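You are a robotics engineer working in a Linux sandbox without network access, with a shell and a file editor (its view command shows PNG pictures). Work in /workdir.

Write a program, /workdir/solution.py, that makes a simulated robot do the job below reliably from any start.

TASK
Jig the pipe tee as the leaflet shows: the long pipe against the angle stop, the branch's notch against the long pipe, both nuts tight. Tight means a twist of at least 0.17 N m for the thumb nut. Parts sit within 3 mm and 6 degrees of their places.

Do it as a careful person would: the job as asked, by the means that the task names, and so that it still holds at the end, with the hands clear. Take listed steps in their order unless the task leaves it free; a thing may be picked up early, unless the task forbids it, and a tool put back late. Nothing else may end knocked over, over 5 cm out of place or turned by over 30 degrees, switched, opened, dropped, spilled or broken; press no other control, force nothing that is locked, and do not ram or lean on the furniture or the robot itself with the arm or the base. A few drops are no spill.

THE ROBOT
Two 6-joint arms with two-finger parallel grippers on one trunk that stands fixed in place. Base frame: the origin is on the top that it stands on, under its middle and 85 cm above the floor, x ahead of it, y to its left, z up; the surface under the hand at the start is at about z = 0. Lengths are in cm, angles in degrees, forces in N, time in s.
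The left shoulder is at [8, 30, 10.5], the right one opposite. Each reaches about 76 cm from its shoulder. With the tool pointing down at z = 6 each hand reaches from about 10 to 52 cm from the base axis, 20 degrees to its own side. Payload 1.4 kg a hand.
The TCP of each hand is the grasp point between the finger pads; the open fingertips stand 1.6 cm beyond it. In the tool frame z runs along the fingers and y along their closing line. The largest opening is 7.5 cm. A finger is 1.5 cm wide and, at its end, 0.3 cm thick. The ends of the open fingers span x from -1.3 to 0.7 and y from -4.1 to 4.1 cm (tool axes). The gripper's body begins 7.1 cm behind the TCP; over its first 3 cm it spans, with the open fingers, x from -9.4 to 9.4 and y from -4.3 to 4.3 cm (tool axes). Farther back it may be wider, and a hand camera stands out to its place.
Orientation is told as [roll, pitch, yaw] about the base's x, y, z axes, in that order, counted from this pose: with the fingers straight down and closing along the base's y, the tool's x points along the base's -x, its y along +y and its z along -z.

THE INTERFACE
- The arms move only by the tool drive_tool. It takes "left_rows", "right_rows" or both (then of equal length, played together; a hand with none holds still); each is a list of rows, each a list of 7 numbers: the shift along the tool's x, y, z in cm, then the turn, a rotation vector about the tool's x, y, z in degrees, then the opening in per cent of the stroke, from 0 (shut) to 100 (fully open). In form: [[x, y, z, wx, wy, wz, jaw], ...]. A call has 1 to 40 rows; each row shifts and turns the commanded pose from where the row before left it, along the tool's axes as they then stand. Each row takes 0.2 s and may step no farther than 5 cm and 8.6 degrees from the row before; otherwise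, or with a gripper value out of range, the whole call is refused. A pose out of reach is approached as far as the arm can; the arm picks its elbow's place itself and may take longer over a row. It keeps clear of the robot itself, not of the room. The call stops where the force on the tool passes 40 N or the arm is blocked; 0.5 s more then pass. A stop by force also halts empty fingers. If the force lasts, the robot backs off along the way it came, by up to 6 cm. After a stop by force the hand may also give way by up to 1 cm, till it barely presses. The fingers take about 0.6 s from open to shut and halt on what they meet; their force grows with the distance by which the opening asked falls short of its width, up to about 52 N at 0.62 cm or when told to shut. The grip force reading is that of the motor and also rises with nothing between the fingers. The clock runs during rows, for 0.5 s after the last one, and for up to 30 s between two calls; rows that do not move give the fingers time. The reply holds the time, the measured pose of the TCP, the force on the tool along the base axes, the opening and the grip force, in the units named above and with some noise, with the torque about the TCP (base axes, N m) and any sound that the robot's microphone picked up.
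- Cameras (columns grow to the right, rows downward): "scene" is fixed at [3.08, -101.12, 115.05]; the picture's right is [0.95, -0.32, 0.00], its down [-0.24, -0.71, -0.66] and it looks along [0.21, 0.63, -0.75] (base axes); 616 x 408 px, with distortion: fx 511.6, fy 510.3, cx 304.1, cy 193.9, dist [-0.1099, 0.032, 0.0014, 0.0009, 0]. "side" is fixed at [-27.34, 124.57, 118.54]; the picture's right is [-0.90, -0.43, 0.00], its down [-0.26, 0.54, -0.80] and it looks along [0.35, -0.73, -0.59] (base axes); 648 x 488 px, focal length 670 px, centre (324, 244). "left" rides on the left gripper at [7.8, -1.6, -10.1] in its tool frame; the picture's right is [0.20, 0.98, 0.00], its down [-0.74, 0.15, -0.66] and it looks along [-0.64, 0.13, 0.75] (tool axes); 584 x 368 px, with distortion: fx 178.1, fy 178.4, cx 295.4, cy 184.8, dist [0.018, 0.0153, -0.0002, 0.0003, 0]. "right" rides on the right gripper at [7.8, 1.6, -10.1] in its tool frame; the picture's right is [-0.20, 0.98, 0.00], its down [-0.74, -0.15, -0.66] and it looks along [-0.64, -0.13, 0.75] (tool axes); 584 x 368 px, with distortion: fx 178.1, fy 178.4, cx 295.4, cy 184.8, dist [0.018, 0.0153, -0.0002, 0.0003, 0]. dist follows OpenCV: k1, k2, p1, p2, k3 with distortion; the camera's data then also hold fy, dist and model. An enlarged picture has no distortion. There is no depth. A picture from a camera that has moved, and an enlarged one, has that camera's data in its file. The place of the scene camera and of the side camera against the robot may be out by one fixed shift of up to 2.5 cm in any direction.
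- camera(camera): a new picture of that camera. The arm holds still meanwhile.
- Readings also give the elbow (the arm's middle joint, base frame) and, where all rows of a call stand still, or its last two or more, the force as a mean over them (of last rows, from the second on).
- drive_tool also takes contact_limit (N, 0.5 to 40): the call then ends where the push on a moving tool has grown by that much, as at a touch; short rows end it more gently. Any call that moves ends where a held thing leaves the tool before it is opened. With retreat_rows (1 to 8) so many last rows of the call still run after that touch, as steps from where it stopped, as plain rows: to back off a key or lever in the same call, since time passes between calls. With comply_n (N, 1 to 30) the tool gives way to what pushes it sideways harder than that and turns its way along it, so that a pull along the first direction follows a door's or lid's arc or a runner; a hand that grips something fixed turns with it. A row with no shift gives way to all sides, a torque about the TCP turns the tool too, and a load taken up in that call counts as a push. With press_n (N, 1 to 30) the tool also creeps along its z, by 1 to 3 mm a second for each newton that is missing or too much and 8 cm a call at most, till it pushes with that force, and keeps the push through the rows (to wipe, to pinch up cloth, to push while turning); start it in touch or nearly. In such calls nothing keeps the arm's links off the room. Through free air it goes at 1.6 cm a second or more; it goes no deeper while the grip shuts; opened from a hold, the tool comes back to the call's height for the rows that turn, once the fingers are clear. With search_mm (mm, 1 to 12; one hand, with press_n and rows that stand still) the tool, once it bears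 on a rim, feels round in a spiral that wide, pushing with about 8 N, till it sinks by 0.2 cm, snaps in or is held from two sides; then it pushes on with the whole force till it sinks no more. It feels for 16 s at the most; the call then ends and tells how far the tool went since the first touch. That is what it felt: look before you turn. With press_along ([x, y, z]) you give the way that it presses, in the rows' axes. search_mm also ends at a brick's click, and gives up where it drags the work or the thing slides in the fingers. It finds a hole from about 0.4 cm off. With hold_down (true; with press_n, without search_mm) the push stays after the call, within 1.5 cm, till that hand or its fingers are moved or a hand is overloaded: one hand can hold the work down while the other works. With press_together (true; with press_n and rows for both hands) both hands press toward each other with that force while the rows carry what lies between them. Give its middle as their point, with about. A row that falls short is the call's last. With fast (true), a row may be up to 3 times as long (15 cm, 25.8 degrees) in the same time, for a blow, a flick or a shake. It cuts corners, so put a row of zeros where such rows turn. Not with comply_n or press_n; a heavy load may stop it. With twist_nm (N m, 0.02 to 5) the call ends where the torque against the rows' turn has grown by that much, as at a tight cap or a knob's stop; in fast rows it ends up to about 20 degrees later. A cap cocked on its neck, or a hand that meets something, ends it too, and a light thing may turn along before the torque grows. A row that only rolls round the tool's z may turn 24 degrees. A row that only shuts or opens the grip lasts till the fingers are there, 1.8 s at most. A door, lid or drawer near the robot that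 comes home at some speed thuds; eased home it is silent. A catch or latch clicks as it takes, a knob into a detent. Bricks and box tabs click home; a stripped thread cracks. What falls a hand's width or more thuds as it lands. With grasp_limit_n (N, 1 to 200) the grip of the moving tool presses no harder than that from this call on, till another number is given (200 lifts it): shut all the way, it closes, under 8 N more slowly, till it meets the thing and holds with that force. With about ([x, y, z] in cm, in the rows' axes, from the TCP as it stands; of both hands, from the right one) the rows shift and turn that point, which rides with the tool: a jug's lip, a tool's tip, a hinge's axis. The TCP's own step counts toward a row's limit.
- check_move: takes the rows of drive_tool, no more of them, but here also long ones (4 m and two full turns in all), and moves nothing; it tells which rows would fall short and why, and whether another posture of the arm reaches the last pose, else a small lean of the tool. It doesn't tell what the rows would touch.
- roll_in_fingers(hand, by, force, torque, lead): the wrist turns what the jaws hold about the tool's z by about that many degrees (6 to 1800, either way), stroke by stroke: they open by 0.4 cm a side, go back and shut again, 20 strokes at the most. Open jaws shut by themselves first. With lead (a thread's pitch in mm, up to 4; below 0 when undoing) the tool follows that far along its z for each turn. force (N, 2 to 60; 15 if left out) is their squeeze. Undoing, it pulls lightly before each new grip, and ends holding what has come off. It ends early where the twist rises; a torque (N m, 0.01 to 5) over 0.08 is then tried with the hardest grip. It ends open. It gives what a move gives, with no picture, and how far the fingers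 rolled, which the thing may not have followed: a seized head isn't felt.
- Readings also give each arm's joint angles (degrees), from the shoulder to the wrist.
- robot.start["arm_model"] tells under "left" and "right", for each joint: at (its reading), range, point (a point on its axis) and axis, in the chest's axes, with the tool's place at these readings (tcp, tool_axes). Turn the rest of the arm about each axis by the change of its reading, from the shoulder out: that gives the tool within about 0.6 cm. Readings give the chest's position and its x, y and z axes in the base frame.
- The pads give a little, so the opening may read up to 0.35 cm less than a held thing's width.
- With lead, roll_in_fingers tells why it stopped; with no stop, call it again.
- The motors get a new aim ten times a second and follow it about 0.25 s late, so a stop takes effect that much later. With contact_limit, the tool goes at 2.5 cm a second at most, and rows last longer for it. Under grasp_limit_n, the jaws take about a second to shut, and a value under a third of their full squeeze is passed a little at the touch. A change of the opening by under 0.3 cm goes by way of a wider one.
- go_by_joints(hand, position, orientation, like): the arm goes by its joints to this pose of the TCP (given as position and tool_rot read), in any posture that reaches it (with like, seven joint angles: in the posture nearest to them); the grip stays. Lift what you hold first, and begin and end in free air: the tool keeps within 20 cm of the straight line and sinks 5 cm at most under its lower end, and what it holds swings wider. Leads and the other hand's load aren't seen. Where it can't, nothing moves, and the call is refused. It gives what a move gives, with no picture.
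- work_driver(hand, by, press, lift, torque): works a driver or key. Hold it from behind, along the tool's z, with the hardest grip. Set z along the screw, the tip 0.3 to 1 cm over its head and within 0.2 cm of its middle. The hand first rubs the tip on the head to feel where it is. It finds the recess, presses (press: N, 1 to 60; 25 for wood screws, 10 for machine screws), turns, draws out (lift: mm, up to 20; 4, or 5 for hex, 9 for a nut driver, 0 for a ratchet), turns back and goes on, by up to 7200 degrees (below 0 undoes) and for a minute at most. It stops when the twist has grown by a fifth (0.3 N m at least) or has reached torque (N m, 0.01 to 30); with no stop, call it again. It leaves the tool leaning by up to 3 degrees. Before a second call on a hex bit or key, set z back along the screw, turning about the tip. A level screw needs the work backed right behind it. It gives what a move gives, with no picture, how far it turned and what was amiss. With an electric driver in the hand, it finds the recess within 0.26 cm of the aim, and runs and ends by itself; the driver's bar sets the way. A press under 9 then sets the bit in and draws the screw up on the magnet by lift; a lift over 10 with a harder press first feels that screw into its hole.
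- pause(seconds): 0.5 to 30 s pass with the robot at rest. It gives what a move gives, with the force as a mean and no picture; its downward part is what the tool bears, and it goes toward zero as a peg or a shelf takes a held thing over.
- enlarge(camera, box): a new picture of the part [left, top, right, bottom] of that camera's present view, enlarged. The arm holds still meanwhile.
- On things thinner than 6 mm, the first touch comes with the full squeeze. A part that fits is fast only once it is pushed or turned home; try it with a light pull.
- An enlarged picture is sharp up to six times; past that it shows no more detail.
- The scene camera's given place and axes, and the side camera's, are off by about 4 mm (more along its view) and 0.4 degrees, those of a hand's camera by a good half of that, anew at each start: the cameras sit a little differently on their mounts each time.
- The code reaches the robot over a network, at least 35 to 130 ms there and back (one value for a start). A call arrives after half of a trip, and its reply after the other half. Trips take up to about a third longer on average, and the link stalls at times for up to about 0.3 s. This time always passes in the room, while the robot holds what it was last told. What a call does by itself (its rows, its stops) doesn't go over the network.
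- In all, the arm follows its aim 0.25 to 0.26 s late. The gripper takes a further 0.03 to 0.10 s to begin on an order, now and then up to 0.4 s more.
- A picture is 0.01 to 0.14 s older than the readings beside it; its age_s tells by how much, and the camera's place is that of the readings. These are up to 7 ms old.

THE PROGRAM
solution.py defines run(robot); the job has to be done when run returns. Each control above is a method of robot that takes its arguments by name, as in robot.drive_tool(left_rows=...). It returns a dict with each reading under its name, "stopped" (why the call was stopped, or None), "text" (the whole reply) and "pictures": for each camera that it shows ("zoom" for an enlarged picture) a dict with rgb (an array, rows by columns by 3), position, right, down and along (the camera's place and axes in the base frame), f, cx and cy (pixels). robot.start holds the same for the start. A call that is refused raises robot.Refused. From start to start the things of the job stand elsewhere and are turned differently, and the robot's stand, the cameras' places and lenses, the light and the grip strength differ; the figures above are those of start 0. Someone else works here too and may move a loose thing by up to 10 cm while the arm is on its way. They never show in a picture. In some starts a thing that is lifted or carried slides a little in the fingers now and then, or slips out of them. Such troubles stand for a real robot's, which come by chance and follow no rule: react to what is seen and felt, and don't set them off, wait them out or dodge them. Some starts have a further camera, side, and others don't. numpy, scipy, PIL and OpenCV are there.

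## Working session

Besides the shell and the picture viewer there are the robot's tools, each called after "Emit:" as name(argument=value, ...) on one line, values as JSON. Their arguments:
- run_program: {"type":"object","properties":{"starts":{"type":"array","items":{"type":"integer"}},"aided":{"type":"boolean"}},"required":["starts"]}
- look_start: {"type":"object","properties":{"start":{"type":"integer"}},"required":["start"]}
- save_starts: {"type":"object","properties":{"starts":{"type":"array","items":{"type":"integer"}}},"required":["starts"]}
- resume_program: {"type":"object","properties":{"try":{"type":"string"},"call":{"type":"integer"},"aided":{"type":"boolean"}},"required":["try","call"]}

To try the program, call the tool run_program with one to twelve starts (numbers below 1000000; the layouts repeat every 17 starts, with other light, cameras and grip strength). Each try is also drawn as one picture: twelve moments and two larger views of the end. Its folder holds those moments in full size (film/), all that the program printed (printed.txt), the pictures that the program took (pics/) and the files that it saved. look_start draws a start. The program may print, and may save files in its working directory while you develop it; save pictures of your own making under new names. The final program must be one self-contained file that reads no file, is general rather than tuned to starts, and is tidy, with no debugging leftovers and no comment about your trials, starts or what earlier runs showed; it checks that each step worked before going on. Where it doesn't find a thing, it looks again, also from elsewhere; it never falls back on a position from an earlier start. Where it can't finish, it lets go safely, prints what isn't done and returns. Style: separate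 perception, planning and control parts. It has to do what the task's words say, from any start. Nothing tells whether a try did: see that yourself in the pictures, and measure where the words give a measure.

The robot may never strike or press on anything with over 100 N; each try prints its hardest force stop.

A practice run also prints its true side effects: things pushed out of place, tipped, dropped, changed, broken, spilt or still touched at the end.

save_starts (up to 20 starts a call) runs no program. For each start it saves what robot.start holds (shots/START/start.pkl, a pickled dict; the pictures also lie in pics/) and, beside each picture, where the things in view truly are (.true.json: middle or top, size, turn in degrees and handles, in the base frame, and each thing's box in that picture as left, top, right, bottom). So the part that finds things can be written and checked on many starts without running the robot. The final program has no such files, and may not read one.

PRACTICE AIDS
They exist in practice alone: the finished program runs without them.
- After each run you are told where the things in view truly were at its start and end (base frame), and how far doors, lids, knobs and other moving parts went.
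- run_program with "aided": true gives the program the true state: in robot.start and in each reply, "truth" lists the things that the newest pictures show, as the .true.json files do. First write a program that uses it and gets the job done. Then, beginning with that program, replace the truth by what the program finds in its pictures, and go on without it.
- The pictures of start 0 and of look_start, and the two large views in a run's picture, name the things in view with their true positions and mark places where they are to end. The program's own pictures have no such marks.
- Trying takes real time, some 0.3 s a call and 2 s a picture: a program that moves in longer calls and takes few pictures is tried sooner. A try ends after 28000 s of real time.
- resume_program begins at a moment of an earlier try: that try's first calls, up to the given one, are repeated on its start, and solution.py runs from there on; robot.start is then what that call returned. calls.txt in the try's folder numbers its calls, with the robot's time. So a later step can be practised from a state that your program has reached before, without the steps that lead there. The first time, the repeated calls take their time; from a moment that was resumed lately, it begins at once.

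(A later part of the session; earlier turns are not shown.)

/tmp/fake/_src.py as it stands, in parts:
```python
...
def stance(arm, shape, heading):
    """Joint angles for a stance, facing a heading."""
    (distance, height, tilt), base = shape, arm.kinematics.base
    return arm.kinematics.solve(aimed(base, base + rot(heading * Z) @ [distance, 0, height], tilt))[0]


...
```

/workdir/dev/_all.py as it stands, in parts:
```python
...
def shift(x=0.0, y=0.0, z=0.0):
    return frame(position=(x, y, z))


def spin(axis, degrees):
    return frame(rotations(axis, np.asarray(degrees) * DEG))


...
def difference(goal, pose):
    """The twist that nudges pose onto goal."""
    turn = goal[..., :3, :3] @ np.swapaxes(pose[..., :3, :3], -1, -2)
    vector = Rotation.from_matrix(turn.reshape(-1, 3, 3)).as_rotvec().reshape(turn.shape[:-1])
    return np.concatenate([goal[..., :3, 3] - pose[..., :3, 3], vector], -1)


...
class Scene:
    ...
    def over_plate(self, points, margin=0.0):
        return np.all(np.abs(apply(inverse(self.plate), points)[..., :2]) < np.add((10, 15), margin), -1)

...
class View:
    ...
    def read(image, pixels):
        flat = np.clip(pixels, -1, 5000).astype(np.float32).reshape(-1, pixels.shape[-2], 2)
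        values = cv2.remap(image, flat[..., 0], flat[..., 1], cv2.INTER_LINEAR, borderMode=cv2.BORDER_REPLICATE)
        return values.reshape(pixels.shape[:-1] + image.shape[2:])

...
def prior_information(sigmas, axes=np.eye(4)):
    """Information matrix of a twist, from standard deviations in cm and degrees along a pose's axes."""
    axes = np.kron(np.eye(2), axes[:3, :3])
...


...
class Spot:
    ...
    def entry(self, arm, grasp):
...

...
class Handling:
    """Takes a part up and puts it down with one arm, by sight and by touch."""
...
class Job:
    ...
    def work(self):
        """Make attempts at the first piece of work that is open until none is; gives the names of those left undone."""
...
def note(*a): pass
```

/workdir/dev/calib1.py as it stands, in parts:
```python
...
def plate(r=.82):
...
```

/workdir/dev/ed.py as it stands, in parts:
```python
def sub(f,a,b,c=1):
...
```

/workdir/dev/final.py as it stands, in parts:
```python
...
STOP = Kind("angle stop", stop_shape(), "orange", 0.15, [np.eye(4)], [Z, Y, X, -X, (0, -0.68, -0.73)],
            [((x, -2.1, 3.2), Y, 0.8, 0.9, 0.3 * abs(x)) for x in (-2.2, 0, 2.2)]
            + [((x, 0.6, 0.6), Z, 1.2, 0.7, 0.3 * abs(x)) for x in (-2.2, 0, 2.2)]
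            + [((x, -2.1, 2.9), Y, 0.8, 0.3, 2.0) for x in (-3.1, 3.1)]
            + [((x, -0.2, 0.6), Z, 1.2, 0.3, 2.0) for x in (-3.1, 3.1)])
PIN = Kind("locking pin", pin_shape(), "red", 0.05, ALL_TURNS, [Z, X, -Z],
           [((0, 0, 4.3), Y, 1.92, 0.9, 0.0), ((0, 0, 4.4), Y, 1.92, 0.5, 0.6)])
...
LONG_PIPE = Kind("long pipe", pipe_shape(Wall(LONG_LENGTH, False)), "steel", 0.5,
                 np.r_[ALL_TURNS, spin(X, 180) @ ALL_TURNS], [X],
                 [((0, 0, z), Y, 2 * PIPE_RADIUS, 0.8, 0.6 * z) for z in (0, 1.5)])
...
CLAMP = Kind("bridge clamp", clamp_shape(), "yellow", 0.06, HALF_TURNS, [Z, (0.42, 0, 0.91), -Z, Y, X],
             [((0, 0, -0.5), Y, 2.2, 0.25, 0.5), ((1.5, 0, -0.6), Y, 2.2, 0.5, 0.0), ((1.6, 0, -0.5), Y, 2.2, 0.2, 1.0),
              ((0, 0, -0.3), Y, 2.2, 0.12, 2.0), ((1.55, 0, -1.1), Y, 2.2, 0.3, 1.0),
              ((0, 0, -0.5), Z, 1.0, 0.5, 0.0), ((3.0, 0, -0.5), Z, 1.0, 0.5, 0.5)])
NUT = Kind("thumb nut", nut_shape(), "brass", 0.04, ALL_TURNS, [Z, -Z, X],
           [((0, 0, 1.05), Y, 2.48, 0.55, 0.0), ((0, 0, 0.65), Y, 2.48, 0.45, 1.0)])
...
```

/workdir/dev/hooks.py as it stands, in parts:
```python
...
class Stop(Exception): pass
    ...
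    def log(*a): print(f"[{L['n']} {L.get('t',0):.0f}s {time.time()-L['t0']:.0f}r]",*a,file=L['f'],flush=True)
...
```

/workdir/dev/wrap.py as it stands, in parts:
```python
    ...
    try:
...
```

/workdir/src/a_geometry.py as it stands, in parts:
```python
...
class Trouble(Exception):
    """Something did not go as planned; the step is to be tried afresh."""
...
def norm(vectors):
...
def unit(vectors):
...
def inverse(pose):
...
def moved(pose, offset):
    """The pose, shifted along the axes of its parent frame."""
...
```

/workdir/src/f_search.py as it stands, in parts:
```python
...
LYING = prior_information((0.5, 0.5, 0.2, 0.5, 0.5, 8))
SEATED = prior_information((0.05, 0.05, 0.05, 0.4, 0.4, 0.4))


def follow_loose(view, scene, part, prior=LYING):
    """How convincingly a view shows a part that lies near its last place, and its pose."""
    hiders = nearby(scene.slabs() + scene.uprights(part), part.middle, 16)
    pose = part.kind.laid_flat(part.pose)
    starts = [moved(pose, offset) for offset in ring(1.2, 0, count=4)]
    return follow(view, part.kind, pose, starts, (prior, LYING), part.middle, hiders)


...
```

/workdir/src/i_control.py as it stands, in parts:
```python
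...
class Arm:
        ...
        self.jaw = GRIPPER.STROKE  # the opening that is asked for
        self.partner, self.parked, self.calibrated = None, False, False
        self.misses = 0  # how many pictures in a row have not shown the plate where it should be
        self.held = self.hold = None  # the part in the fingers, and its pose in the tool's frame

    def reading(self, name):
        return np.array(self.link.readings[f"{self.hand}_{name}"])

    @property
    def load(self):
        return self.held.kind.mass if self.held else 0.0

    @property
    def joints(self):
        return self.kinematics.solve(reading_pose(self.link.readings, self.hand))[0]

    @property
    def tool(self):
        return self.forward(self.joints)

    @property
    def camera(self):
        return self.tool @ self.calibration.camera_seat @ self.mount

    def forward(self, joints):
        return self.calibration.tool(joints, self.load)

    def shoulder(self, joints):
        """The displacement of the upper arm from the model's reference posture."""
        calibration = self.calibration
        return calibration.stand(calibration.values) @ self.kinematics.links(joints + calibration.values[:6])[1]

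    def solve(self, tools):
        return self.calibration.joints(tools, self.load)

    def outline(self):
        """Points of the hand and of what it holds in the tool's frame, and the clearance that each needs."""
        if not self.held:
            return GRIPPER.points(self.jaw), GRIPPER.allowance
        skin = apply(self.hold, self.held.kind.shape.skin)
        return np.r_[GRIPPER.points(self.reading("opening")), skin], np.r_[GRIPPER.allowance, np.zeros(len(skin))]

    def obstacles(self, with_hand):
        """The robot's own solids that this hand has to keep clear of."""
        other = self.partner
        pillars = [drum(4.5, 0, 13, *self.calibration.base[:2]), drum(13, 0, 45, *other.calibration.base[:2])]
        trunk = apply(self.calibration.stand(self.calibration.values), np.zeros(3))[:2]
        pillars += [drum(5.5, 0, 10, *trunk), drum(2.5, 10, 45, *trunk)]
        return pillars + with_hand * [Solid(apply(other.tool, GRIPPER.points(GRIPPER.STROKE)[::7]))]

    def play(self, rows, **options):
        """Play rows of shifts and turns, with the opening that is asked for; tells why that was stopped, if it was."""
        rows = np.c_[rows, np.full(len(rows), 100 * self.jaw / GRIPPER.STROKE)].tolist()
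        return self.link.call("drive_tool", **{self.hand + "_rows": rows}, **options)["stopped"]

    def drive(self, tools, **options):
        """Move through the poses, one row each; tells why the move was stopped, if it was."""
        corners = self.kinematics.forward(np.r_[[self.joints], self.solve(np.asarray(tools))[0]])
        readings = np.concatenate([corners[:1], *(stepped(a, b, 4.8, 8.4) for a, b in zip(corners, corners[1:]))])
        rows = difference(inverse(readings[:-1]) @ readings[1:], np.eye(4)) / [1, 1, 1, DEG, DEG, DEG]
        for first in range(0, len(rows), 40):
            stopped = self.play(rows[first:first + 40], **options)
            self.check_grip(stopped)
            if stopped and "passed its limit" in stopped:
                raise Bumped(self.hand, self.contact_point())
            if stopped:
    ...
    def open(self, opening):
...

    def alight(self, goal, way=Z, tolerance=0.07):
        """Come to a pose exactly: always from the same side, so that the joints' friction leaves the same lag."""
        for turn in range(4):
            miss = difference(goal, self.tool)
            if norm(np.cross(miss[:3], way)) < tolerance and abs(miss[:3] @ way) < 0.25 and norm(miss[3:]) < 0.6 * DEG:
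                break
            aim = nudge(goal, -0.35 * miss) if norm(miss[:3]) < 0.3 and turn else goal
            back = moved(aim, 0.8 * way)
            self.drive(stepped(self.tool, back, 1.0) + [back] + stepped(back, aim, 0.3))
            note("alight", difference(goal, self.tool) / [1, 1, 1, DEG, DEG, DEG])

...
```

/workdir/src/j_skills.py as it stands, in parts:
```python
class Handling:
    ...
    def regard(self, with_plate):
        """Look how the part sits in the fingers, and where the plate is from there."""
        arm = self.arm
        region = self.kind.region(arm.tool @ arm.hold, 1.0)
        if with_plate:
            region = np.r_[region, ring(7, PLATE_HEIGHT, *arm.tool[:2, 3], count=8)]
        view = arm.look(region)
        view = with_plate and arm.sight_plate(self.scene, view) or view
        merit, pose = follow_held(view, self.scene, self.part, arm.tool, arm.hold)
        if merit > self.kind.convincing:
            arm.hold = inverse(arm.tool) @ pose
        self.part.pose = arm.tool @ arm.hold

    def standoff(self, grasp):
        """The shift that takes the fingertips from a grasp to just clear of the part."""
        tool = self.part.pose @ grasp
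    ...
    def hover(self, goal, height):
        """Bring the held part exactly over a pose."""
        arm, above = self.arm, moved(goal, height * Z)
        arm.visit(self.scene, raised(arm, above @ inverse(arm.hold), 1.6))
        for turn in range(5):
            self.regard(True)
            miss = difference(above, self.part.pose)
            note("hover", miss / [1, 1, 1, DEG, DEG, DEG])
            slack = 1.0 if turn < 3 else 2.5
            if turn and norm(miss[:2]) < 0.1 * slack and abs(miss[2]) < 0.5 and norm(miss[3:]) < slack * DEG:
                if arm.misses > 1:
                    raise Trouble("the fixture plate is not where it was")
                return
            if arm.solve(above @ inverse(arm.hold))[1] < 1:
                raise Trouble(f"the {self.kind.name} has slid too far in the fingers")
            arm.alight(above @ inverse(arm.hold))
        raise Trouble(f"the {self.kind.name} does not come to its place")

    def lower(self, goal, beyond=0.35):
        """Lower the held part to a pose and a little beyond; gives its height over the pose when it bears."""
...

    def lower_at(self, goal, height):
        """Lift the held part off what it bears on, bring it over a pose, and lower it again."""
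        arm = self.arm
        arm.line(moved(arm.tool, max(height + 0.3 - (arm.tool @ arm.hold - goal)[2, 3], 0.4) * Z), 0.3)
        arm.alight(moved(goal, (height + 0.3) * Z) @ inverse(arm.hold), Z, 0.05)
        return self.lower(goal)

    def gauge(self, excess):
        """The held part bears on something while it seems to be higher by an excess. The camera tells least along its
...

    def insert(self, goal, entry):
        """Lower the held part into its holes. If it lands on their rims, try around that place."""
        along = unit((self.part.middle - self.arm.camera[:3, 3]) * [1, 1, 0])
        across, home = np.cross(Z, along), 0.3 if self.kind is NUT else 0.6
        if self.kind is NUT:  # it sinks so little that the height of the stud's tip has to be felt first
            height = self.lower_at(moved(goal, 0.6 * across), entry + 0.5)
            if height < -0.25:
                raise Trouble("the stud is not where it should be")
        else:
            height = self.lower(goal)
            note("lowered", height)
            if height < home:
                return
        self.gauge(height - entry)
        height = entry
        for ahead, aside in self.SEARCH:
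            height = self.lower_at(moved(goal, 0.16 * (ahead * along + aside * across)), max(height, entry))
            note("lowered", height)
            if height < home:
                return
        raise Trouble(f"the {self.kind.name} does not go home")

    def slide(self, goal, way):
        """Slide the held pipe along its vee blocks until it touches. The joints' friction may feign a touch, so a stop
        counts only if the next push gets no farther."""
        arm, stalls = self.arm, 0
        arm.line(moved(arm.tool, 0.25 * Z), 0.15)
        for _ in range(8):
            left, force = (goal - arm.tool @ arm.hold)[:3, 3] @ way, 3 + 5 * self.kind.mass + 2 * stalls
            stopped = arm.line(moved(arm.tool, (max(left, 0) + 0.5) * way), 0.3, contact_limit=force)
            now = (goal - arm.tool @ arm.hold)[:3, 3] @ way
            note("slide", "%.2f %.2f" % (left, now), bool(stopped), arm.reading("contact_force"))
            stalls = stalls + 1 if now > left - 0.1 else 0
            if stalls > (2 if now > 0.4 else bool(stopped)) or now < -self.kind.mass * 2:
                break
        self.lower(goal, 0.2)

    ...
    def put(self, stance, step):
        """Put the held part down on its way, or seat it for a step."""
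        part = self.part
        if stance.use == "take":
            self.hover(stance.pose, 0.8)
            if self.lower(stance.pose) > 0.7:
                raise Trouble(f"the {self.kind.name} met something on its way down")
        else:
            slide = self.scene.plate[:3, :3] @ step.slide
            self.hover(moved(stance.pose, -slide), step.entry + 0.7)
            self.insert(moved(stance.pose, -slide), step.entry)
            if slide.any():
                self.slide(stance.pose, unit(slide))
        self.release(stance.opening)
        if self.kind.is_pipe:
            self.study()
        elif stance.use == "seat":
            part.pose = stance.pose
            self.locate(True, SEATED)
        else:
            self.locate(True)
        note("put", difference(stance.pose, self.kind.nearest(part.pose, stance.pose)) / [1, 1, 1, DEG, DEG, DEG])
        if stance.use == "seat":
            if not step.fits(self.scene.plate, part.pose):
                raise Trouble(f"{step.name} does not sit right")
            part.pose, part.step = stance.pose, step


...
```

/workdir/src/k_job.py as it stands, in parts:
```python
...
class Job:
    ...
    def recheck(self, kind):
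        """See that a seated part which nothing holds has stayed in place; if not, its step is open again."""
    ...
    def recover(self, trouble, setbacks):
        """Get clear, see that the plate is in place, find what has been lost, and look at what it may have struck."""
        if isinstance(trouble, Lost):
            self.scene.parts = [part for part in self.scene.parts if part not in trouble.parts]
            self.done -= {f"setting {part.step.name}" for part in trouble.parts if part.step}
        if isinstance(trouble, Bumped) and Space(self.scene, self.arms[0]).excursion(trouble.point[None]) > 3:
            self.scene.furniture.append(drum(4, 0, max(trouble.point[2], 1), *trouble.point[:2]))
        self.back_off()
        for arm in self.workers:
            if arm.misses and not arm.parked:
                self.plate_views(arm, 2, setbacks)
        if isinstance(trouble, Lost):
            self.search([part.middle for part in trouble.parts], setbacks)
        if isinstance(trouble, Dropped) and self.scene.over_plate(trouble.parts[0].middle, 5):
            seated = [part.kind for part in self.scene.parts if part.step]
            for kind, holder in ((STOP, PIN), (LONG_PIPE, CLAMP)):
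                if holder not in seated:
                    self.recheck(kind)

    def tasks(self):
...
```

```bash
cd /workdir/dev && cat ed.py && cat > e10.py <<'EOF'
from ed import *
J='../src/j_skills.py'
sub(J,'''        """Look how the part sits in the fingers, and where the plate is from there."""''',
 '''        """Look how the part sits in the fingers, and where the plate is from there; gives the view."""''')
sub(J,'''        self.part.pose = arm.tool @ arm.hold

    def standoff''','''        self.part.pose = arm.tool @ arm.hold
        return view

    def standoff''')
sub(J,'''        """Bring the held part exactly over a pose."""''','''        """Bring the held part exactly over a pose; gives the view from there."""''')
sub(J,'''            self.regard(True)
            miss =''','''            view = self.regard(True)
            miss =''')
sub(J,'''                    raise Trouble("the fixture plate is not where it was")
                return
''','''                    raise Trouble("the fixture plate is not where it was")
                return view
''')
sub(J,'''    def lower_at(self, goal, height):''','''    def lower_at(self, goal, height, run_up=0.8):''')
sub(J,'''@ inverse(arm.hold), Z, 0.05)''','''@ inverse(arm.hold), Z, 0.05, run_up)''')
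s=open(J).read()
a=s.index('    def insert(self, goal, entry):');b=s.index('    def slide(self')
s=s[:a]+'''    @property
    def ahead(self):
        """The level way in which the camera looks at the part."""
        return unit((self.part.middle - self.arm.camera[:3, 3]) * [1, 1, 0])

    def probe(self, goal, entry, home, run_up=0.8):
        """The held part has landed on the rims of its holes, at the height entry. Lower it at places around a pose
        until it sinks below the height home; gives its height then."""
        ways, height = np.array([self.ahead, np.cross(Z, self.ahead)]), entry
        for place in self.SEARCH:
            height = self.lower_at(moved(goal, 0.16 * (place @ ways)), max(height, entry), run_up)
            note("lowered", height)
            if height < home:
                return height
        raise Trouble(f"the {self.kind.name} does not go home")

    def insert(self, goal, entry, home=0.6):
        """Lower the held part into holes that it meets at the height entry, until it is below the height home; gives
        its height then."""
        height = self.lower(goal)
        note("lowered", height)
        if height < home:
            return height
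        self.gauge(height - entry)
        return self.probe(goal, entry, home)

    def perch(self, goal, entry):
        """Set the held nut on its stud. It sinks so little that the height of the stud's tip has to be felt first."""
        height = self.lower_at(moved(goal, 0.6 * np.cross(Z, self.ahead)), entry + 0.5)
        if height < -0.25:
            raise Trouble("the stud is not where it should be")
        self.gauge(height - entry)
        self.probe(goal, entry, 0.3)

    def pin(self, goal, entry, view):
        """Put the held pin into the stop's hole, where a view shows that, and draw the stop along by it until the pin
        sinks into the plate."""
        stop = next(part for part in self.scene.parts if part.kind is STOP)
        merit, pose = follow_loose(view, self.scene, stop, FLAT, FLAT)
        offset = (pose @ inverse(stop.pose) @ goal - goal)[:3, 3] * [1, 1, 0]
        note("stop's hole", "%.2f" % merit, offset)
        offset *= merit > STOP.convincing and norm(offset) > 0.15
        if offset.any():
            self.hover(moved(goal, offset), entry + 0.7)
        height = self.insert(moved(goal, offset), entry, entry - 0.7)
        if height > 0.6:
            way = (self.arm.tool @ self.arm.hold - goal)[:3, 3] * [1, 1, 0] - offset
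            self.probe(moved(goal, way), height, 0.6, 0.4)

'''+s[b:]
open(J,'w').write(s)
sub(J,'''            self.hover(moved(stance.pose, -slide), step.entry + 0.7)
            self.insert(moved(stance.pose, -slide), step.entry)
''','''            goal = moved(stance.pose, -slide)
            view = self.hover(goal, step.entry + 0.7)
            if self.kind is PIN:
                self.pin(goal, step.entry, view)
            elif self.kind is NUT:
                self.perch(goal, step.entry)
            else:
                self.insert(goal, step.entry)
''')
sub('../src/i_control.py','def alight(self, goal, way=Z, tolerance=0.07):','def alight(self, goal, way=Z, tolerance=0.07, run_up=0.8):')
sub('../src/i_control.py','back = moved(aim, 0.8 * way)','back = moved(aim, run_up * way)')
F='../src/f_search.py'
sub(F,'''SEATED = prior''','''FLAT = prior_information((0.3, 0.3, 0.03, 0.2, 0.2, 4))
SEATED = prior''')
sub(F,'def follow_loose(view, scene, part, prior=LYING):','def follow_loose(view, scene, part, prior=LYING, wide_prior=LYING):')
sub(F,'(prior, LYING), part.middle','(prior, wide_prior), part.middle')
K='../src/k_job.py'
sub(K,'''        if isinstance(trouble, Dropped) and self.scene.over_plate(trouble.parts[0].middle, 5):
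            seated = [part.kind for part in self.scene.parts if part.step]
            for kind, holder in ((STOP, PIN), (LONG_PIPE, CLAMP)):
                if holder not in seated:
                    self.recheck(kind)
''','''        struck = isinstance(trouble, Dropped) and self.scene.over_plate(trouble.parts[0].middle, 5)
        seated = [part.kind for part in self.scene.parts if part.step]
        if PIN not in seated and (struck or setbacks % 3 == 0):
            self.recheck(STOP)
        if CLAMP not in seated and struck:
            self.recheck(LONG_PIPE)
''')
EOF
python e10.py && cd .. && python dev/build.py && grep -n "def stepped" -A14 src/a_geometry.py
```

```text
def sub(f,a,b,c=1):
    f='/workdir/src/'+f;s=open(f).read();assert a in s,(f,a);open(f,'w').write(s.replace(a,b,c))
def between(f,a,b,new):
    f='/workdir/src/'+f;s=open(f).read();i=s.index(a);j=s.index(b,i+1) if b else len(s);open(f,'w').write(s[:i]+new+s[j:])
2835 lines
```

```bash
cd /workdir && for s in 108 112 118; do echo == $s; grep -n "trouble\|stopped" runs/030_start$s/log.txt | cut -c1-200 | head -20; done; cat dev/lt; cat dev/lg
```

```text
== 108
304:[288 482s 810r] trouble the long pipe seems to be out of reach
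692:[790 1580s 2729r]    stopped: drive_tool stopped in row 27 (right hand): the torque grew by the amount asked; the commanded pose is now the measured one
695:[793 1583s 2739r]    stopped: drive_tool stopped in row 4 (right hand): the torque grew by the amount asked; the commanded pose is now the measured one
709:[807 1608s 2788r]    stopped: drive_tool stopped in row 3 (right hand): the torque grew by the amount asked; the commanded pose is now the measured one
712:[810 1611s 2797r]    stopped: drive_tool stopped in row 4 (right hand): the torque grew by the amount asked; the commanded pose is now the measured one
== 112
314:[300 504s 864r] trouble the branch does not sit right
532:[549 1090s 2101r]    stopped: drive_tool stopped in row 3 (left hand): the torque grew by the amount asked; the commanded pose is now the measured one
535:[552 1094s 2110r]    stopped: drive_tool stopped in row 3 (left hand): the torque grew by the amount asked; the commanded pose is now the measured one
548:[564 1117s 2172r]    stopped: drive_tool stopped in row 10 (left hand): the torque grew by the amount asked; the commanded pose is now the measured one
551:[567 1120s 2185r]    stopped: drive_tool stopped in row 3 (left hand): the torque grew by the amount asked; the commanded pose is now the measured one
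== 118
303:[284 474s 841r] trouble the bridge clamp seems to be out of reach
314:[302 537s 925r] trouble the bridge clamp had to be pushed to a better place
502:[523 1066s 1990r]    stopped: drive_tool stopped in row 19 (left hand): the torque grew by the amount asked; the commanded pose is now the measured one
505:[527 1070s 1998r]    stopped: drive_tool stopped in row 3 (left hand): the torque grew by the amount asked; the commanded pose is now the measured one
517:[537 1091s 2033r]    stopped: drive_tool stopped in row 17 (left hand): the torque grew by the amount asked; the commanded pose is now the measured one
520:[540 1094s 2041r]    stopped: drive_tool stopped in row 3 (left hand): the torque grew by the amount asked; the commanded pose is now the measured one
#!/bin/bash
# lt RUN from to [drop]: log between two sim times
awk -v a=$2 -v b=$3 '{ if (match($0,/^\[[0-9]+ [0-9]+s/)) { split($0,x," "); t=x[2]+0 } if (t>=a && t<=b) print }' /workdir/runs/$1/log.txt | grep -v "${4:-alight\|plate \|STATE\|step \|done }" | sed 's/np.float64//g; s/array//g; s/  */ /g; s/\[ /[/g; s/ [0-9]*r\]/]/; s/(\[/[/g; s/\])/]/g' | cut -c1-${W:-150}
#!/bin/bash
# lg RUN [pattern to drop]
f=/workdir/runs/$1/log.txt
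if grep -q "STATE stock" $f; then grep -A100000 "STATE stock" $f; else cat $f; fi | grep -v "${2:-alight\|guess}" | sed 's/np.float64//g; s/  */ /g; s/\[ /[/g; s/ [0-9]*r\]/]/' | cut -c1-${W:-170}
```

```bash
cd /workdir && W=170 dev/lt 030_start112 470 600 | head -50; echo; W=190 dev/lt 030_start108 400 560 | head -40
```

```text
[276 473s] 0.67 branch pipe sup 0.68 n 168 [28.44 32.98 9.69] d [0. 0.01 0. ] [-0. -0.04 0.05]
[276 473s] hover [0.14 0.09 -1.91 0.03 0.06 -0.51]
[281 480s] 0.62 branch pipe sup 0.62 n 168 [28.62 33.14 7.78] d [0. -0.01 -0. ] [-0. -0.01 -0.04]
[281 480s] hover [-0.03 -0.07 -0. 0.01 0.07 -0.08]
[282 482s] feel 0.45 [-2.1 0.7 -3. ] True
[283 483s] feel 0.31 [-0.8 -0.5 1.5] True
[284 484s] feel 0.20 [0.4 -0.4 6.3] False
[284 484s] lowered -0.16669290374823742
[286 486s] slide 1.43 1.27 True [1.4 -0.2 0.6]
[287 488s] slide 1.27 0.25 False [-3. 1.4 -2.2]
[288 490s] slide 0.25 0.26 True [1.5 0.3 0.8]
[289 491s] slide 0.26 0.03 False [-4.1 -0.5 -3.5]
[290 492s] slide 0.03 -0.03 False [-5.2 -0.2 -0.5]
[291 493s] feel 0.06 [-3.8 -0.2 0.4] False
[300 504s] study branch pipe sup 0.49 n 198 [29.98 33.08 6.31] axis [1. -0.01 -0.06] x [-0.04 -0.77 -0.63] [0.49 0.49 0.48 0.48 0.46 0.45]
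[300 504s] put [0.11 -0.03 0.28 50.77 -3.58 -1.48]
[300 504s] trouble the branch does not sit right
[307 519s] study branch pipe sup 0.65 n 219 [30.05 33.12 6.62] axis [1. -0.01 -0. ] x [-0. -0.06 -1. ] [0.65 0.64 0.63 0.62 0.58 0.57]
[313 533s] study branch pipe sup 0.66 n 222 [30.04 33.11 6.63] axis [1. -0.01 -0. ] x [-0. -0.06 -1. ] [0.66 0.66 0.65 0.64 0.63 0.57]
[313 533s] roll -3.542369203272753
[313 533s] route bridge clamp 1.8 [('l', 0.4, 0), ('l', 1.4, 0)]
[316 546s] 0.80 bridge clamp sup 0.80 n 215 [17.75 -8.25 2.86] d [0.14 0.16 -0.34] [0.66 -0.65 0.82]
[321 553s] 0.83 bridge clamp sup 0.83 n 210 [17.67 -8.36 2.75] d [-0.09 -0.13 -0.12] [0.41 -0.63 -0.12]
[321 553s] joint bridge clamp sup 0.64 n 411 [17.7 -8.38 2.69] d [0.02 -0.02 -0.06] [0.15 -0.75 0.08]
[323 557s] feel 0.19 [-0.1 -0.9 1.2] False
[324 557s] joint bridge clamp sup 0.64 n 621 [17.72 -8.34 2.75] d [-0. 0.04 0.07] [0.28 -0.36 0.12]
[324 557s] at grasp [0.07 0.06 -0.11 0.55 0.22 -0.08]
[325 559s] width 2.17 2.2
[327 560s] 0.75 free bridge clamp sup 0.76 n 128 [17.81 -8.59 5.12] d [0.08 -0.27 -0.23] [0.48 0.52 0.13]
[329 565s] 0.72 bridge clamp sup 0.81 n 128 [36.34 25.52 14.93] d [0.01 -0.01 0. ] [-0.13 0.13 0.03]
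[329 565s] hover [0.51 -0.03 -1.51 0.38 -1.1 0.2 ]
[334 572s] 0.72 bridge clamp sup 0.81 n 128 [36.81 25.44 13.29] d [0.01 0. -0.01] [-0.1 0.11 0.01]
[334 572s] hover [0.04 0.05 0.13 0.01 -0.12 -0.03]
[335 573s] feel 3.51 [-1.8 -0.9 1.1] True
[336 574s] feel 3.33 [0.9 -0.5 -2.8] True
[337 577s] feel 0.76 [0.1 -0.5 -1.3] True
[338 578s] feel 0.17 [1.2 0. 0.1] False
[338 578s] lowered -0.1658113919738966
[342 581s] 0.84 bridge clamp sup 0.84 n 180 [36.85 25.45 9.3 ] d [-0. -0.04 -0.01] [0.37 -0.01 0.2 ]
[342 581s] put [0. 0.04 0.01 -0.37 0.01 -0.2 ]
[342 581s] route thumb nut 0.8 [('l', 0.4, 0), ('l', 0.4, 0)]
[345 588s] 0.64 thumb nut sup 0.65 n 204 [24.79 59.49 2.3 ] d [0.06 -0.13 -0.04] [-0.05 0.03 -0. ]
[348 591s] 0.62 thumb nut sup 0.63 n 203 [24.82 59.49 2.26] d [0.03 -0. -0.04] [-0.16 -0.03 0. ]
[348 591s] joint thumb nut sup 0.63 n 408 [24.71 59.59 2.08] d [-0.11 0.1 -0.18] [0.09 0.32 0. ]
[351 596s] feel 0.21 [-1.1 0.1 -0.1] False
[352 596s] joint thumb nut sup 0.62 n 611 [24.66 59.67 1.93] d [-0.06 0.08 -0.15] [0.33 0.5 0. ]
[352 596s] at grasp [-0.08 0.17 -0.36 0.2 0.09 0.07]
[353 598s] width 2.33 2.48
[355 600s] 0.80 thumb nut sup 0.80 n 130 [24.52 59.7 4.6 ] d [-0.04 0.04 0.06] [0.15 0.11 -0. ]

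[238 409s] 0.71 vee block sup 0.71 n 242 [21.93 4.27 6.8 ] d [-0.01 -0.12 0.09] [0.59 0.31 0.15]
[240 411s] 0.75 vee block sup 0.75 n 254 [21.93 4.28 6.76] d [-0.01 0. -0.03] [0.29 0.24 -0.36]
[240 411s] joint vee block sup 0.71 n 496 [21.92 4.31 6.75] d [-0.01 0.03 -0. ] [0.39 0.26 0.2 ]
[241 414s] feel -0.05 [-0.3 0.4 1.1] False
[242 414s] joint vee block sup 0.68 n 663 [21.91 4.38 6.68] d [-0.01 0.07 -0.07] [0.18 0.23 -0.05]
[242 414s] at grasp [-0.07 0.11 -0.02 -0.4 -0.03 -0.12]
[243 415s] width 2.77 2.8
[245 417s] 0.70 free vee block sup 0.71 n 148 [21.74 4.44 9.14] d [-0.1 0.11 -0.15] [-2.2 -0.9 -0.14]
[247 422s] 0.77 free vee block sup 0.78 n 147 [23.98 -13.46 6.52] d [-0.15 0.03 0.2 ] [0.57 2.23 -0.01]
[247 422s] hover [0.26 -0.17 -1.52 -1.33 -3.15 -0.1 ]
[250 426s] 0.78 vee block sup 0.79 n 146 [24.3 -13.59 4.93] d [-0. -0. -0.] [0.03 0.01 0.06]
[250 426s] hover [-0.06 -0.04 0.07 -0.35 0.1 -0.03]
[251 427s] feel 0.46 [-1.2 0.4 2.5] False
[252 428s] feel 0.46 [0.1 -0.3 1.7] False
[256 432s] 0.72 vee block sup 0.74 n 239 [24.49 -13.66 4.32] d [0.06 0.18 -0.02] [0.04 0.18 0.48]
[256 432s] put [-0.26 0.03 -0.12 -0.04 -0.18 -0.2 ]
[256 432s] route vee block 0.3 [('r', 0.0, 0), ('r', 0.3, 0)]
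[256 432s] path -0.11124358436251414 [23.54 -13.24 8.91] [24.34 -13.63 12.19]
[259 440s] 0.80 vee block sup 0.80 n 254 [24.42 -13.53 4.38] d [-0.08 0.13 0.06] [-0.12 0.08 0.06]
[263 445s] 0.75 vee block sup 0.75 n 254 [24.46 -13.55 4.37] d [0.04 -0.02 -0.01] [-0.41 0.09 -0.03]
[263 445s] joint vee block sup 0.76 n 508 [24.42 -13.53 4.39] d [-0.04 0.01 0.03] [-0.29 0.19 -0. ]
[264 448s] feel -0.05 [0.2 0.4 0.4] False
[265 448s] joint vee block sup 0.72 n 749 [24.44 -13.55 4.35] d [0.02 -0.02 -0.04] [-0.33 0.11 0.06]
[265 448s] at grasp [-0.08 -0.09 0.01 -0.38 0.07 0.15]
[266 450s] width 2.77 2.8
[268 452s] 0.69 vee block sup 0.73 n 159 [24.51 -13.39 7.07] d [-0.02 0.03 -0.04] [-0.23 0.2 -0.11]
[270 456s] 0.76 vee block sup 0.80 n 158 [28.4 -3.4 6.92] d [-0.02 -0.01 -0.04] [-0.17 -0.14 0.09]
[270 456s] hover [0.08 0.18 -2.02 0.05 0.6 0.35]
[275 463s] 0.77 vee block sup 0.81 n 161 [28.59 -3.22 4.92] d [0.02 0.01 -0.01] [-0.06 -0.15 -0. ]
[275 463s] hover [-0.1 0.01 -0.02 0.01 0.28 -0.13]
[278 466s] 0.77 vee block sup 0.81 n 161 [28.43 -3.17 4.84] d [-0. 0. -0.01] [-0.03 -0.05 -0.01]
[278 466s] hover [0.05 -0.05 0.06 -0.14 -0.26 -0.07]
[279 468s] feel 0.48 [1. 0.6 1.7] True
[280 470s] feel 0.46 [-1.6 -2.3 -0.3] True
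[280 470s] lowered 0.10926620858198355
[284 473s] 0.77 vee block sup 0.77 n 204 [28.52 -3.19 3.02] d [0.03 0.03 0.02] [-0.12 0.07 -0.07]
[284 473s] put [-0.03 -0.03 -0.02 0.12 -0.07 0.07]
[288 482s] study long pipe sup 0.53 n 228 [23.68 -29.21 2.57] axis [0.99 -0.11 0.01] x [-0.01 0. 1. ] [0.53 0.47]
[288 482s] route long pipe inf []
[288 482s] trouble the long pipe seems to be out of reach
```

```bash
cd /workdir && cat > dev/x.py <<'EOF'
import random as _r
rng=_r.Random(start)
seat=STEPS[0].seat
if start!=107:
    a=rng.uniform(0,6.28);size={22:0.5,104:0.3,86:0.8,90:0.25,93:0.5}.get(start,0.4)
    STEPS[0].seat=seat@shift(size*np.cos(a),size*np.sin(a))@spin(Z,rng.uniform(-7,7))
    log('INDUCED',difference(STEPS[0].seat,seat)/[1,1,1,DEG,DEG,DEG])
put0=Handling.put
def put(self,stance,step):
    put0(self,stance,step)
    if step is STEPS[0] and self.part.step:
        step.seat=seat;self.part.pose=self.scene.plate@seat
    log('STOPTRUE',[(t['centre'],t['yaw'],t['tilt']) for t in L.get('truth',[]) if t['name']=='angle stop'])
Handling.put=put
L['until']='setting the second locking pin'
log('UNDONE',job.work())
EOF
echo '{"script":"/workdir/dev/x.py","troubles":3}' > dev/cfg.json; cp dev/wrap.py solution.py
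```

```text
(no output)
```

Emit:
run_program(starts=[107,22,104,86,90,93], aided=true)

```text
start 107: the program ran to its end; ended at 393 s after 217 calls; force stops 0; side effects: none; picture: runs/032_start107/film.png
truly, at the start (base frame, cm): vee block middle [38.3, 55.7, 3.0], turned -86.0 degrees; vee block middle [32.4, 63.8, 2.1], turned 4.0 degrees; vee block middle [26.3, 54.9, 3.0], turned -86.0 degrees; angle stop middle [19.9, 54.4, 4.4], turned -86.0 degrees; locking pin middle [21.8, 61.1, 2.8], turned -178.0 degrees; locking pin middle [19.3, 34.2, 2.8], turned 65.0 degrees; long pipe middle [33.8, -3.1, 3.3], turned -93.0 degrees; notched branch pipe middle [39.3, -12.9, 3.3], turned -93.0 degrees; bridge clamp middle [19.9, -9.1, 1.8], turned -144.0 degrees; thumb nut middle [26.1, 47.2, 2.9], turned 73.0 degrees; thumb nut middle [19.9, 44.5, 2.9], turned -169.0 degrees; gas nozzle middle [51.3, -32.8, 2.7], turned -30.0 degrees; steel test strip middle [28.0, -34.0, 0.3], turned -87.0 degrees; emergency stop knob middle [9.0, 83.4, 8.2], slid to 0.0 (shut 0.0, open 0.7); pipe board middle [33.6, -8.2, 1.2], turned -93.0 degrees; steel test strip middle [27.5, -50.0, 0.3], turned -95.0 degrees
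truly, at the end (base frame, cm): vee block middle [38.3, 55.7, 3.0], turned -86.0 degrees; vee block middle [32.4, 63.8, 2.1], turned 4.0 degrees; vee block middle [26.3, 54.9, 3.0], turned -86.0 degrees; angle stop middle [37.5, 33.1, 5.3], turned 0.0 degrees; locking pin middle [35.0, 33.5, 4.4], turned -46.0 degrees; locking pin middle [40.0, 33.5, 4.4], turned -161.0 degrees; long pipe middle [33.8, -3.1, 3.3], turned -93.0 degrees; notched branch pipe middle [39.3, -12.9, 3.3], turned -93.0 degrees; bridge clamp middle [19.9, -9.1, 1.8], turned -144.0 degrees; thumb nut middle [26.1, 47.2, 2.9], turned 73.0 degrees; thumb nut middle [19.9, 44.5, 2.9], turned -169.0 degrees; fixture plate middle [32.5, 21.0, 5.3], turned -90.0 degrees; tooling board middle [30.1, 50.6, 1.1], turned -86.0 degrees; knurled fixture pin middle [55.0, 25.0, 0.9], turned -90.0 degrees; flat fixture stop middle [55.0, 22.8, 0.6], turned -90.0 degrees; knurled fixture pin middle [55.0, 20.0, 0.9], turned -19.0 degrees
truly, parts that move: emergency stop knob slides from 0 (shut) to 7 (open) mm: 0 at the start, 0 to 0 on the way, 0 at the end; axis far button slides from 0 (shut) to 4 (open) mm: -0 at the start, -0 to -0 on the way, -0 at the end; torch trigger slides from 0 (shut) to 3 (open) mm: -0 at the start, -0 to -0 on the way, -0 at the end; axis carriage slides from 0 (shut) to 1300 (open) mm: 0 at the start, 0 to 0 on the way, 0 at the end
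While setting the angle stop: the angle stop has slipped out of the fingers.
While setting the second locking pin: the locking pin has slipped out of the fingers.
real 465 cpu 60 MB 387

start 22: the program ran to its end; ended at 328 s after 187 calls; force stops 0; side effects: none; picture: runs/032_start22/film.png
truly, at the start (base frame, cm): vee block middle [38.3, 55.7, 3.0], turned -86.0 degrees; vee block middle [32.4, 63.8, 2.1], turned 4.0 degrees; vee block middle [26.3, 54.9, 3.0], turned -86.0 degrees; angle stop middle [19.9, 54.4, 4.4], turned -86.0 degrees; locking pin middle [21.8, 61.1, 2.8], turned -178.0 degrees; locking pin middle [19.3, 34.2, 2.8], turned 65.0 degrees; long pipe middle [33.8, -3.1, 3.3], turned -93.0 degrees; notched branch pipe middle [39.3, -12.9, 3.3], turned -93.0 degrees; bridge clamp middle [19.9, -9.1, 1.8], turned -144.0 degrees; thumb nut middle [26.1, 47.2, 2.9], turned 73.0 degrees; thumb nut middle [19.9, 44.5, 2.9], turned -169.0 degrees; gas nozzle middle [51.3, -32.8, 2.7], turned -30.0 degrees; steel test strip middle [28.0, -34.0, 0.3], turned -87.0 degrees; emergency stop knob middle [9.0, 83.4, 8.2], slid to 0.0 (shut 0.0, open 0.7); pipe board middle [33.6, -8.2, 1.2], turned -93.0 degrees; steel test strip middle [27.5, -50.0, 0.3], turned -95.0 degrees
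truly, at the end (base frame, cm): vee block middle [38.3, 55.7, 3.0], turned -86.0 degrees; vee block middle [32.4, 63.8, 2.1], turned 4.0 degrees; vee block middle [26.3, 54.9, 3.0], turned -86.0 degrees; angle stop middle [37.6, 33.1, 5.3], turned 1.0 degrees; locking pin middle [35.0, 33.5, 4.4], turned -30.0 degrees; locking pin middle [40.0, 33.5, 4.4], turned 169.0 degrees; long pipe middle [33.8, -3.1, 3.3], turned -93.0 degrees; notched branch pipe middle [39.3, -12.9, 3.3], turned -93.0 degrees; bridge clamp middle [19.9, -9.1, 1.8], turned -144.0 degrees; thumb nut middle [26.1, 47.2, 2.9], turned 73.0 degrees; thumb nut middle [19.9, 44.5, 2.9], turned -169.0 degrees; fixture plate middle [32.5, 21.0, 5.3], turned -90.0 degrees; tooling board middle [30.1, 50.6, 1.1], turned -86.0 degrees; knurled fixture pin middle [55.0, 25.0, 0.9], turned -90.0 degrees; flat fixture stop middle [55.0, 22.8, 0.6], turned -90.0 degrees; knurled fixture pin middle [55.0, 20.0, 0.9], turned -19.0 degrees
truly, parts that move: emergency stop knob slides from 0 (shut) to 7 (open) mm: 0 at the start, 0 to 0 on the way, 0 at the end; axis far button slides from 0 (shut) to 4 (open) mm: -0 at the start, -0 to -0 on the way, -0 at the end; torch trigger slides from 0 (shut) to 3 (open) mm: -0 at the start, -0 to -0 on the way, -0 at the end
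real 421 cpu 59 MB 372

start 104: the program ran to its end; ended at 484 s after 321 calls; force stops 0; side effects: none; picture: runs/032_start104/film.png
truly, at the start (base frame, cm): vee block middle [39.6, 34.2, 3.0], turned -90.0 degrees; vee block middle [33.6, 34.2, 3.0], turned -90.0 degrees; vee block middle [27.6, 34.3, 3.0], turned -90.0 degrees; angle stop middle [21.2, 34.3, 4.4], turned -90.0 degrees; locking pin middle [35.3, 40.7, 2.8], turned 10.0 degrees; locking pin middle [24.0, 42.8, 2.8], turned 177.0 degrees; long pipe middle [27.2, -25.0, 3.3], turned -80.0 degrees; notched branch pipe middle [34.6, -33.4, 3.3], turned -80.0 degrees; bridge clamp middle [32.3, -41.5, 1.8], turned -39.0 degrees; thumb nut middle [36.9, 25.7, 2.9], turned 166.0 degrees; thumb nut middle [20.2, 21.1, 2.9], turned -73.0 degrees; pipe board middle [28.1, -30.0, 1.2], turned -80.0 degrees; emergency stop knob middle [9.0, 63.4, 8.2], slid to 0.0 (shut 0.0, open 0.7); tooling board middle [31.1, 29.7, 1.1], turned -90.0 degrees; axis far button middle [3.5, 71.2, 6.0], slid to -0.0 (shut 0.0, open 0.4); gas nozzle middle [51.3, -52.8, 2.7], turned -30.0 degrees
truly, at the end (base frame, cm): vee block middle [39.6, 34.2, 3.0], turned -90.0 degrees; vee block middle [33.6, 34.2, 3.0], turned -90.0 degrees; vee block middle [27.6, 34.3, 3.0], turned -90.0 degrees; angle stop middle [37.5, 13.1, 5.3], turned 0.0 degrees; locking pin middle [40.0, 13.5, 4.4], turned -68.0 degrees; locking pin middle [35.0, 13.5, 4.4], turned -34.0 degrees; long pipe middle [27.2, -25.0, 3.3], turned -80.0 degrees; notched branch pipe middle [34.6, -33.4, 3.3], turned -80.0 degrees; bridge clamp middle [32.3, -41.5, 1.8], turned -39.0 degrees; thumb nut middle [37.0, 25.7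, 2.9], turned 166.0 degrees; thumb nut middle [20.2, 21.1, 2.9], turned -73.0 degrees; fixture plate middle [32.5, 1.0, 5.3], turned -90.0 degrees; tooling board middle [31.1, 29.7, 1.1], turned -90.0 degrees; knurled fixture pin middle [55.0, 5.0, 0.9], turned -90.0 degrees; flat fixture stop middle [55.0, 2.8, 0.6], turned -90.0 degrees; knurled fixture pin middle [55.0, 0.0, 0.9], turned -19.0 degrees
truly, parts that move: emergency stop knob slides from 0 (shut) to 7 (open) mm: 0 at the start, 0 to 0 on the way, 0 at the end; axis far button slides from 0 (shut) to 4 (open) mm: -0 at the start, -0 to -0 on the way, -0 at the end; axis home button slides from 0 (shut) to 4 (open) mm: -0 at the start, -0 to -0 on the way, -0 at the end; axis carriage slides from 0 (shut) to 1300 (open) mm: 0 at the start, 0 to 0 on the way, 0 at the end
While setting the first locking pin: the locking pin does not go home.
real 718 cpu 65 MB 373

start 86: the program ran to its end; ended at 483 s after 248 calls; force stops 0; side effects: none; picture: runs/032_start86/film.png
truly, at the start (base frame, cm): vee block middle [39.6, 47.2, 3.0], turned -79.0 degrees; vee block middle [33.7, 46.0, 3.0], turned -79.0 degrees; vee block middle [27.8, 44.9, 3.0], turned -79.0 degrees; angle stop middle [21.8, 45.2, 4.4], turned 104.0 degrees; locking pin middle [19.3, 24.2, 2.8], turned -166.0 degrees; locking pin middle [36.4, 24.0, 2.8], turned 154.0 degrees; long pipe middle [28.2, -19.9, 3.3], turned -78.0 degrees; notched branch pipe middle [36.0, -28.0, 3.3], turned -78.0 degrees; bridge clamp middle [31.4, -36.1, 1.0], turned 8.0 degrees; thumb nut middle [31.6, 36.9, 2.9], turned -150.0 degrees; thumb nut middle [23.9, 33.4, 2.9], turned -79.0 degrees; emergency stop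 knob middle [9.0, 68.4, 8.2], slid to 0.0 (shut 0.0, open 0.7); pipe board middle [29.3, -24.9, 1.2], turned -78.0 degrees; tooling board middle [32.1, 41.1, 1.1], turned -79.0 degrees; gas nozzle middle [51.3, -47.8, 2.7], turned -30.0 degrees; steel test strip middle [28.0, -49.0, 0.3], turned -87.0 degrees
truly, at the end (base frame, cm): vee block middle [39.6, 47.2, 3.0], turned -79.0 degrees; vee block middle [33.7, 46.0, 3.0], turned -79.0 degrees; vee block middle [27.8, 44.9, 3.0], turned -79.0 degrees; angle stop middle [37.5, 18.1, 5.3], turned 0.0 degrees; locking pin middle [35.0, 18.5, 4.4], turned -105.0 degrees; locking pin middle [40.0, 18.5, 4.4], turned -163.0 degrees; long pipe middle [28.2, -19.9, 3.3], turned -78.0 degrees; notched branch pipe middle [36.0, -28.0, 3.3], turned -78.0 degrees; bridge clamp middle [31.4, -36.1, 1.0], turned 8.0 degrees; thumb nut middle [31.6, 36.9, 2.9], turned -150.0 degrees; thumb nut middle [23.9, 33.4, 2.9], turned -79.0 degrees; fixture plate middle [32.5, 6.0, 5.3], turned -90.0 degrees; knurled fixture pin middle [55.0, 10.0, 0.9], turned -90.0 degrees; tooling board middle [32.1, 41.1, 1.1], turned -79.0 degrees; flat fixture stop middle [55.0, 7.8, 0.6], turned -90.0 degrees; knurled fixture pin middle [55.0, 5.0, 0.9], turned -19.0 degrees
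truly, parts that move: emergency stop knob slides from 0 (shut) to 7 (open) mm: 0 at the start, 0 to 0 on the way, 0 at the end; axis far button slides from 0 (shut) to 4 (open) mm: -0 at the start, -0 to -0 on the way, -0 at the end; axis carriage slides from 0 (shut) to 1300 (open) mm: 0 at the start, 0 to 0 on the way, 0 at the end
real 609 cpu 90 MB 386

start 90: the program ran to its end; ended at 358 s after 191 calls; force stops 0; side effects: none; picture: runs/032_start90/film.png
truly, at the start (base frame, cm): vee block middle [38.3, 55.7, 3.0], turned -86.0 degrees; vee block middle [32.4, 63.8, 2.1], turned 4.0 degrees; vee block middle [26.3, 54.9, 3.0], turned -86.0 degrees; angle stop middle [19.9, 54.4, 4.4], turned -86.0 degrees; locking pin middle [21.8, 61.1, 2.8], turned -178.0 degrees; locking pin middle [19.3, 34.2, 2.8], turned 65.0 degrees; long pipe middle [33.8, -3.1, 3.3], turned -93.0 degrees; notched branch pipe middle [39.3, -12.9, 3.3], turned -93.0 degrees; bridge clamp middle [19.9, -9.1, 1.8], turned -144.0 degrees; thumb nut middle [26.1, 47.2, 2.9], turned 73.0 degrees; thumb nut middle [19.9, 44.5, 2.9], turned -169.0 degrees; gas nozzle middle [51.3, -32.8, 2.7], turned -30.0 degrees; steel test strip middle [28.0, -34.0, 0.3], turned -87.0 degrees; emergency stop knob middle [9.0, 83.4, 8.2], slid to 0.0 (shut 0.0, open 0.7); pipe board middle [33.6, -8.2, 1.2], turned -93.0 degrees; steel test strip middle [27.5, -50.0, 0.3], turned -95.0 degrees
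truly, at the end (base frame, cm): vee block middle [38.3, 55.7, 3.0], turned -86.0 degrees; vee block middle [32.4, 63.8, 2.1], turned 4.0 degrees; vee block middle [26.3, 54.9, 3.0], turned -86.0 degrees; angle stop middle [37.5, 33.0, 5.3], turned 0.0 degrees; locking pin middle [35.0, 33.5, 4.4], turned -30.0 degrees; locking pin middle [40.0, 33.5, 4.4], turned -169.0 degrees; long pipe middle [33.8, -3.1, 3.3], turned -93.0 degrees; notched branch pipe middle [39.3, -12.9, 3.3], turned -93.0 degrees; bridge clamp middle [19.9, -9.1, 1.8], turned -144.0 degrees; thumb nut middle [26.1, 47.2, 2.9], turned 73.0 degrees; thumb nut middle [19.9, 44.5, 2.9], turned -169.0 degrees; fixture plate middle [32.5, 21.0, 5.3], turned -90.0 degrees; tooling board middle [30.1, 50.6, 1.1], turned -86.0 degrees; knurled fixture pin middle [55.0, 25.0, 0.9], turned -90.0 degrees; flat fixture stop middle [55.0, 22.8, 0.6], turned -90.0 degrees; knurled fixture pin middle [55.0, 20.0, 0.9], turned -19.0 degrees
truly, parts that move: emergency stop knob slides from 0 (shut) to 7 (open) mm: 0 at the start, 0 to 0 on the way, 0 at the end; axis far button slides from 0 (shut) to 4 (open) mm: -0 at the start, -0 to -0 on the way, -0 at the end; torch trigger slides from 0 (shut) to 3 (open) mm: -0 at the start, -0 to -0 on the way, -0 at the end
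real 451 cpu 76 MB 376

start 93: the program ran to its end; ended at 329 s after 180 calls; force stops 0; side effects: none; picture: runs/032_start93/film.png
truly, at the start (base frame, cm): vee block middle [37.7, 36.4, 1.4], turned 172.0 degrees; vee block middle [35.0, 26.0, 3.0], turned -90.0 degrees; vee block middle [27.2, 33.6, 2.1], turned -177.0 degrees; angle stop middle [22.6, 26.0, 4.4], turned -90.0 degrees; locking pin middle [34.3, 10.2, 2.8], turned 8.0 degrees; locking pin middle [19.3, 9.3, 2.8], turned -154.0 degrees; long pipe middle [34.0, -33.7, 3.3], turned -88.0 degrees; notched branch pipe middle [40.2, -43.0, 3.3], turned -88.0 degrees; bridge clamp middle [20.7, -42.8, 1.8], turned 36.0 degrees; thumb nut middle [31.0, 18.1, 2.9], turned -158.0 degrees; thumb nut middle [23.1, 17.4, 2.9], turned -139.0 degrees; pipe board middle [34.2, -38.8, 1.2], turned -88.0 degrees; tooling board middle [32.5, 21.5, 1.1], turned -90.0 degrees; hollow metal block middle [59.2, -20.9, 5.6], turned -90.0 degrees; fixture plate middle [32.5, -9.0, 5.3], turned -90.0 degrees; steel base plate middle [59.4, -20.8, 0.4], turned -90.0 degrees
truly, at the end (base frame, cm): vee block middle [37.7, 36.4, 1.4], turned 172.0 degrees; vee block middle [35.0, 26.0, 3.0], turned -90.0 degrees; vee block middle [27.2, 33.6, 2.1], turned -177.0 degrees; angle stop middle [37.5, 3.1, 5.3], turned 1.0 degrees; locking pin middle [40.0, 3.5, 4.4], turned 33.0 degrees; locking pin middle [35.0, 3.5, 4.4], turned 39.0 degrees; long pipe middle [34.0, -33.7, 3.3], turned -88.0 degrees; notched branch pipe middle [40.2, -43.0, 3.3], turned -88.0 degrees; bridge clamp middle [20.7, -42.8, 1.8], turned 36.0 degrees; thumb nut middle [31.0, 18.1, 2.9], turned -159.0 degrees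; thumb nut middle [23.1, 17.4, 2.9], turned -139.0 degrees; fixture plate middle [32.5, -9.0, 5.3], turned -90.0 degrees; tooling board middle [32.5, 21.5, 1.1], turned -90.0 degrees; knurled fixture pin middle [55.0, -5.0, 0.9], turned -90.0 degrees; flat fixture stop middle [55.0, -7.2, 0.6], turned -90.0 degrees; knurled fixture pin middle [55.0, -10.0, 0.9], turned -19.0 degrees
truly, parts that move: axis carriage slides from 0 (shut) to 1300 (open) mm: 0 at the start, 0 to 0 on the way, 0 at the end; emergency stop knob slides from 0 (shut) to 7 (open) mm: 0 at the start, 0 to 0 on the way, 0 at the end; axis far button slides from 0 (shut) to 4 (open) mm: -0 at the start, -0 to -0 on the way, -0 at the end; axis home button slides from 0 (shut) to 4 (open) mm: -0 at the start, -0 to -0 on the way, -0 at the end
real 433 cpu 81 MB 382
```

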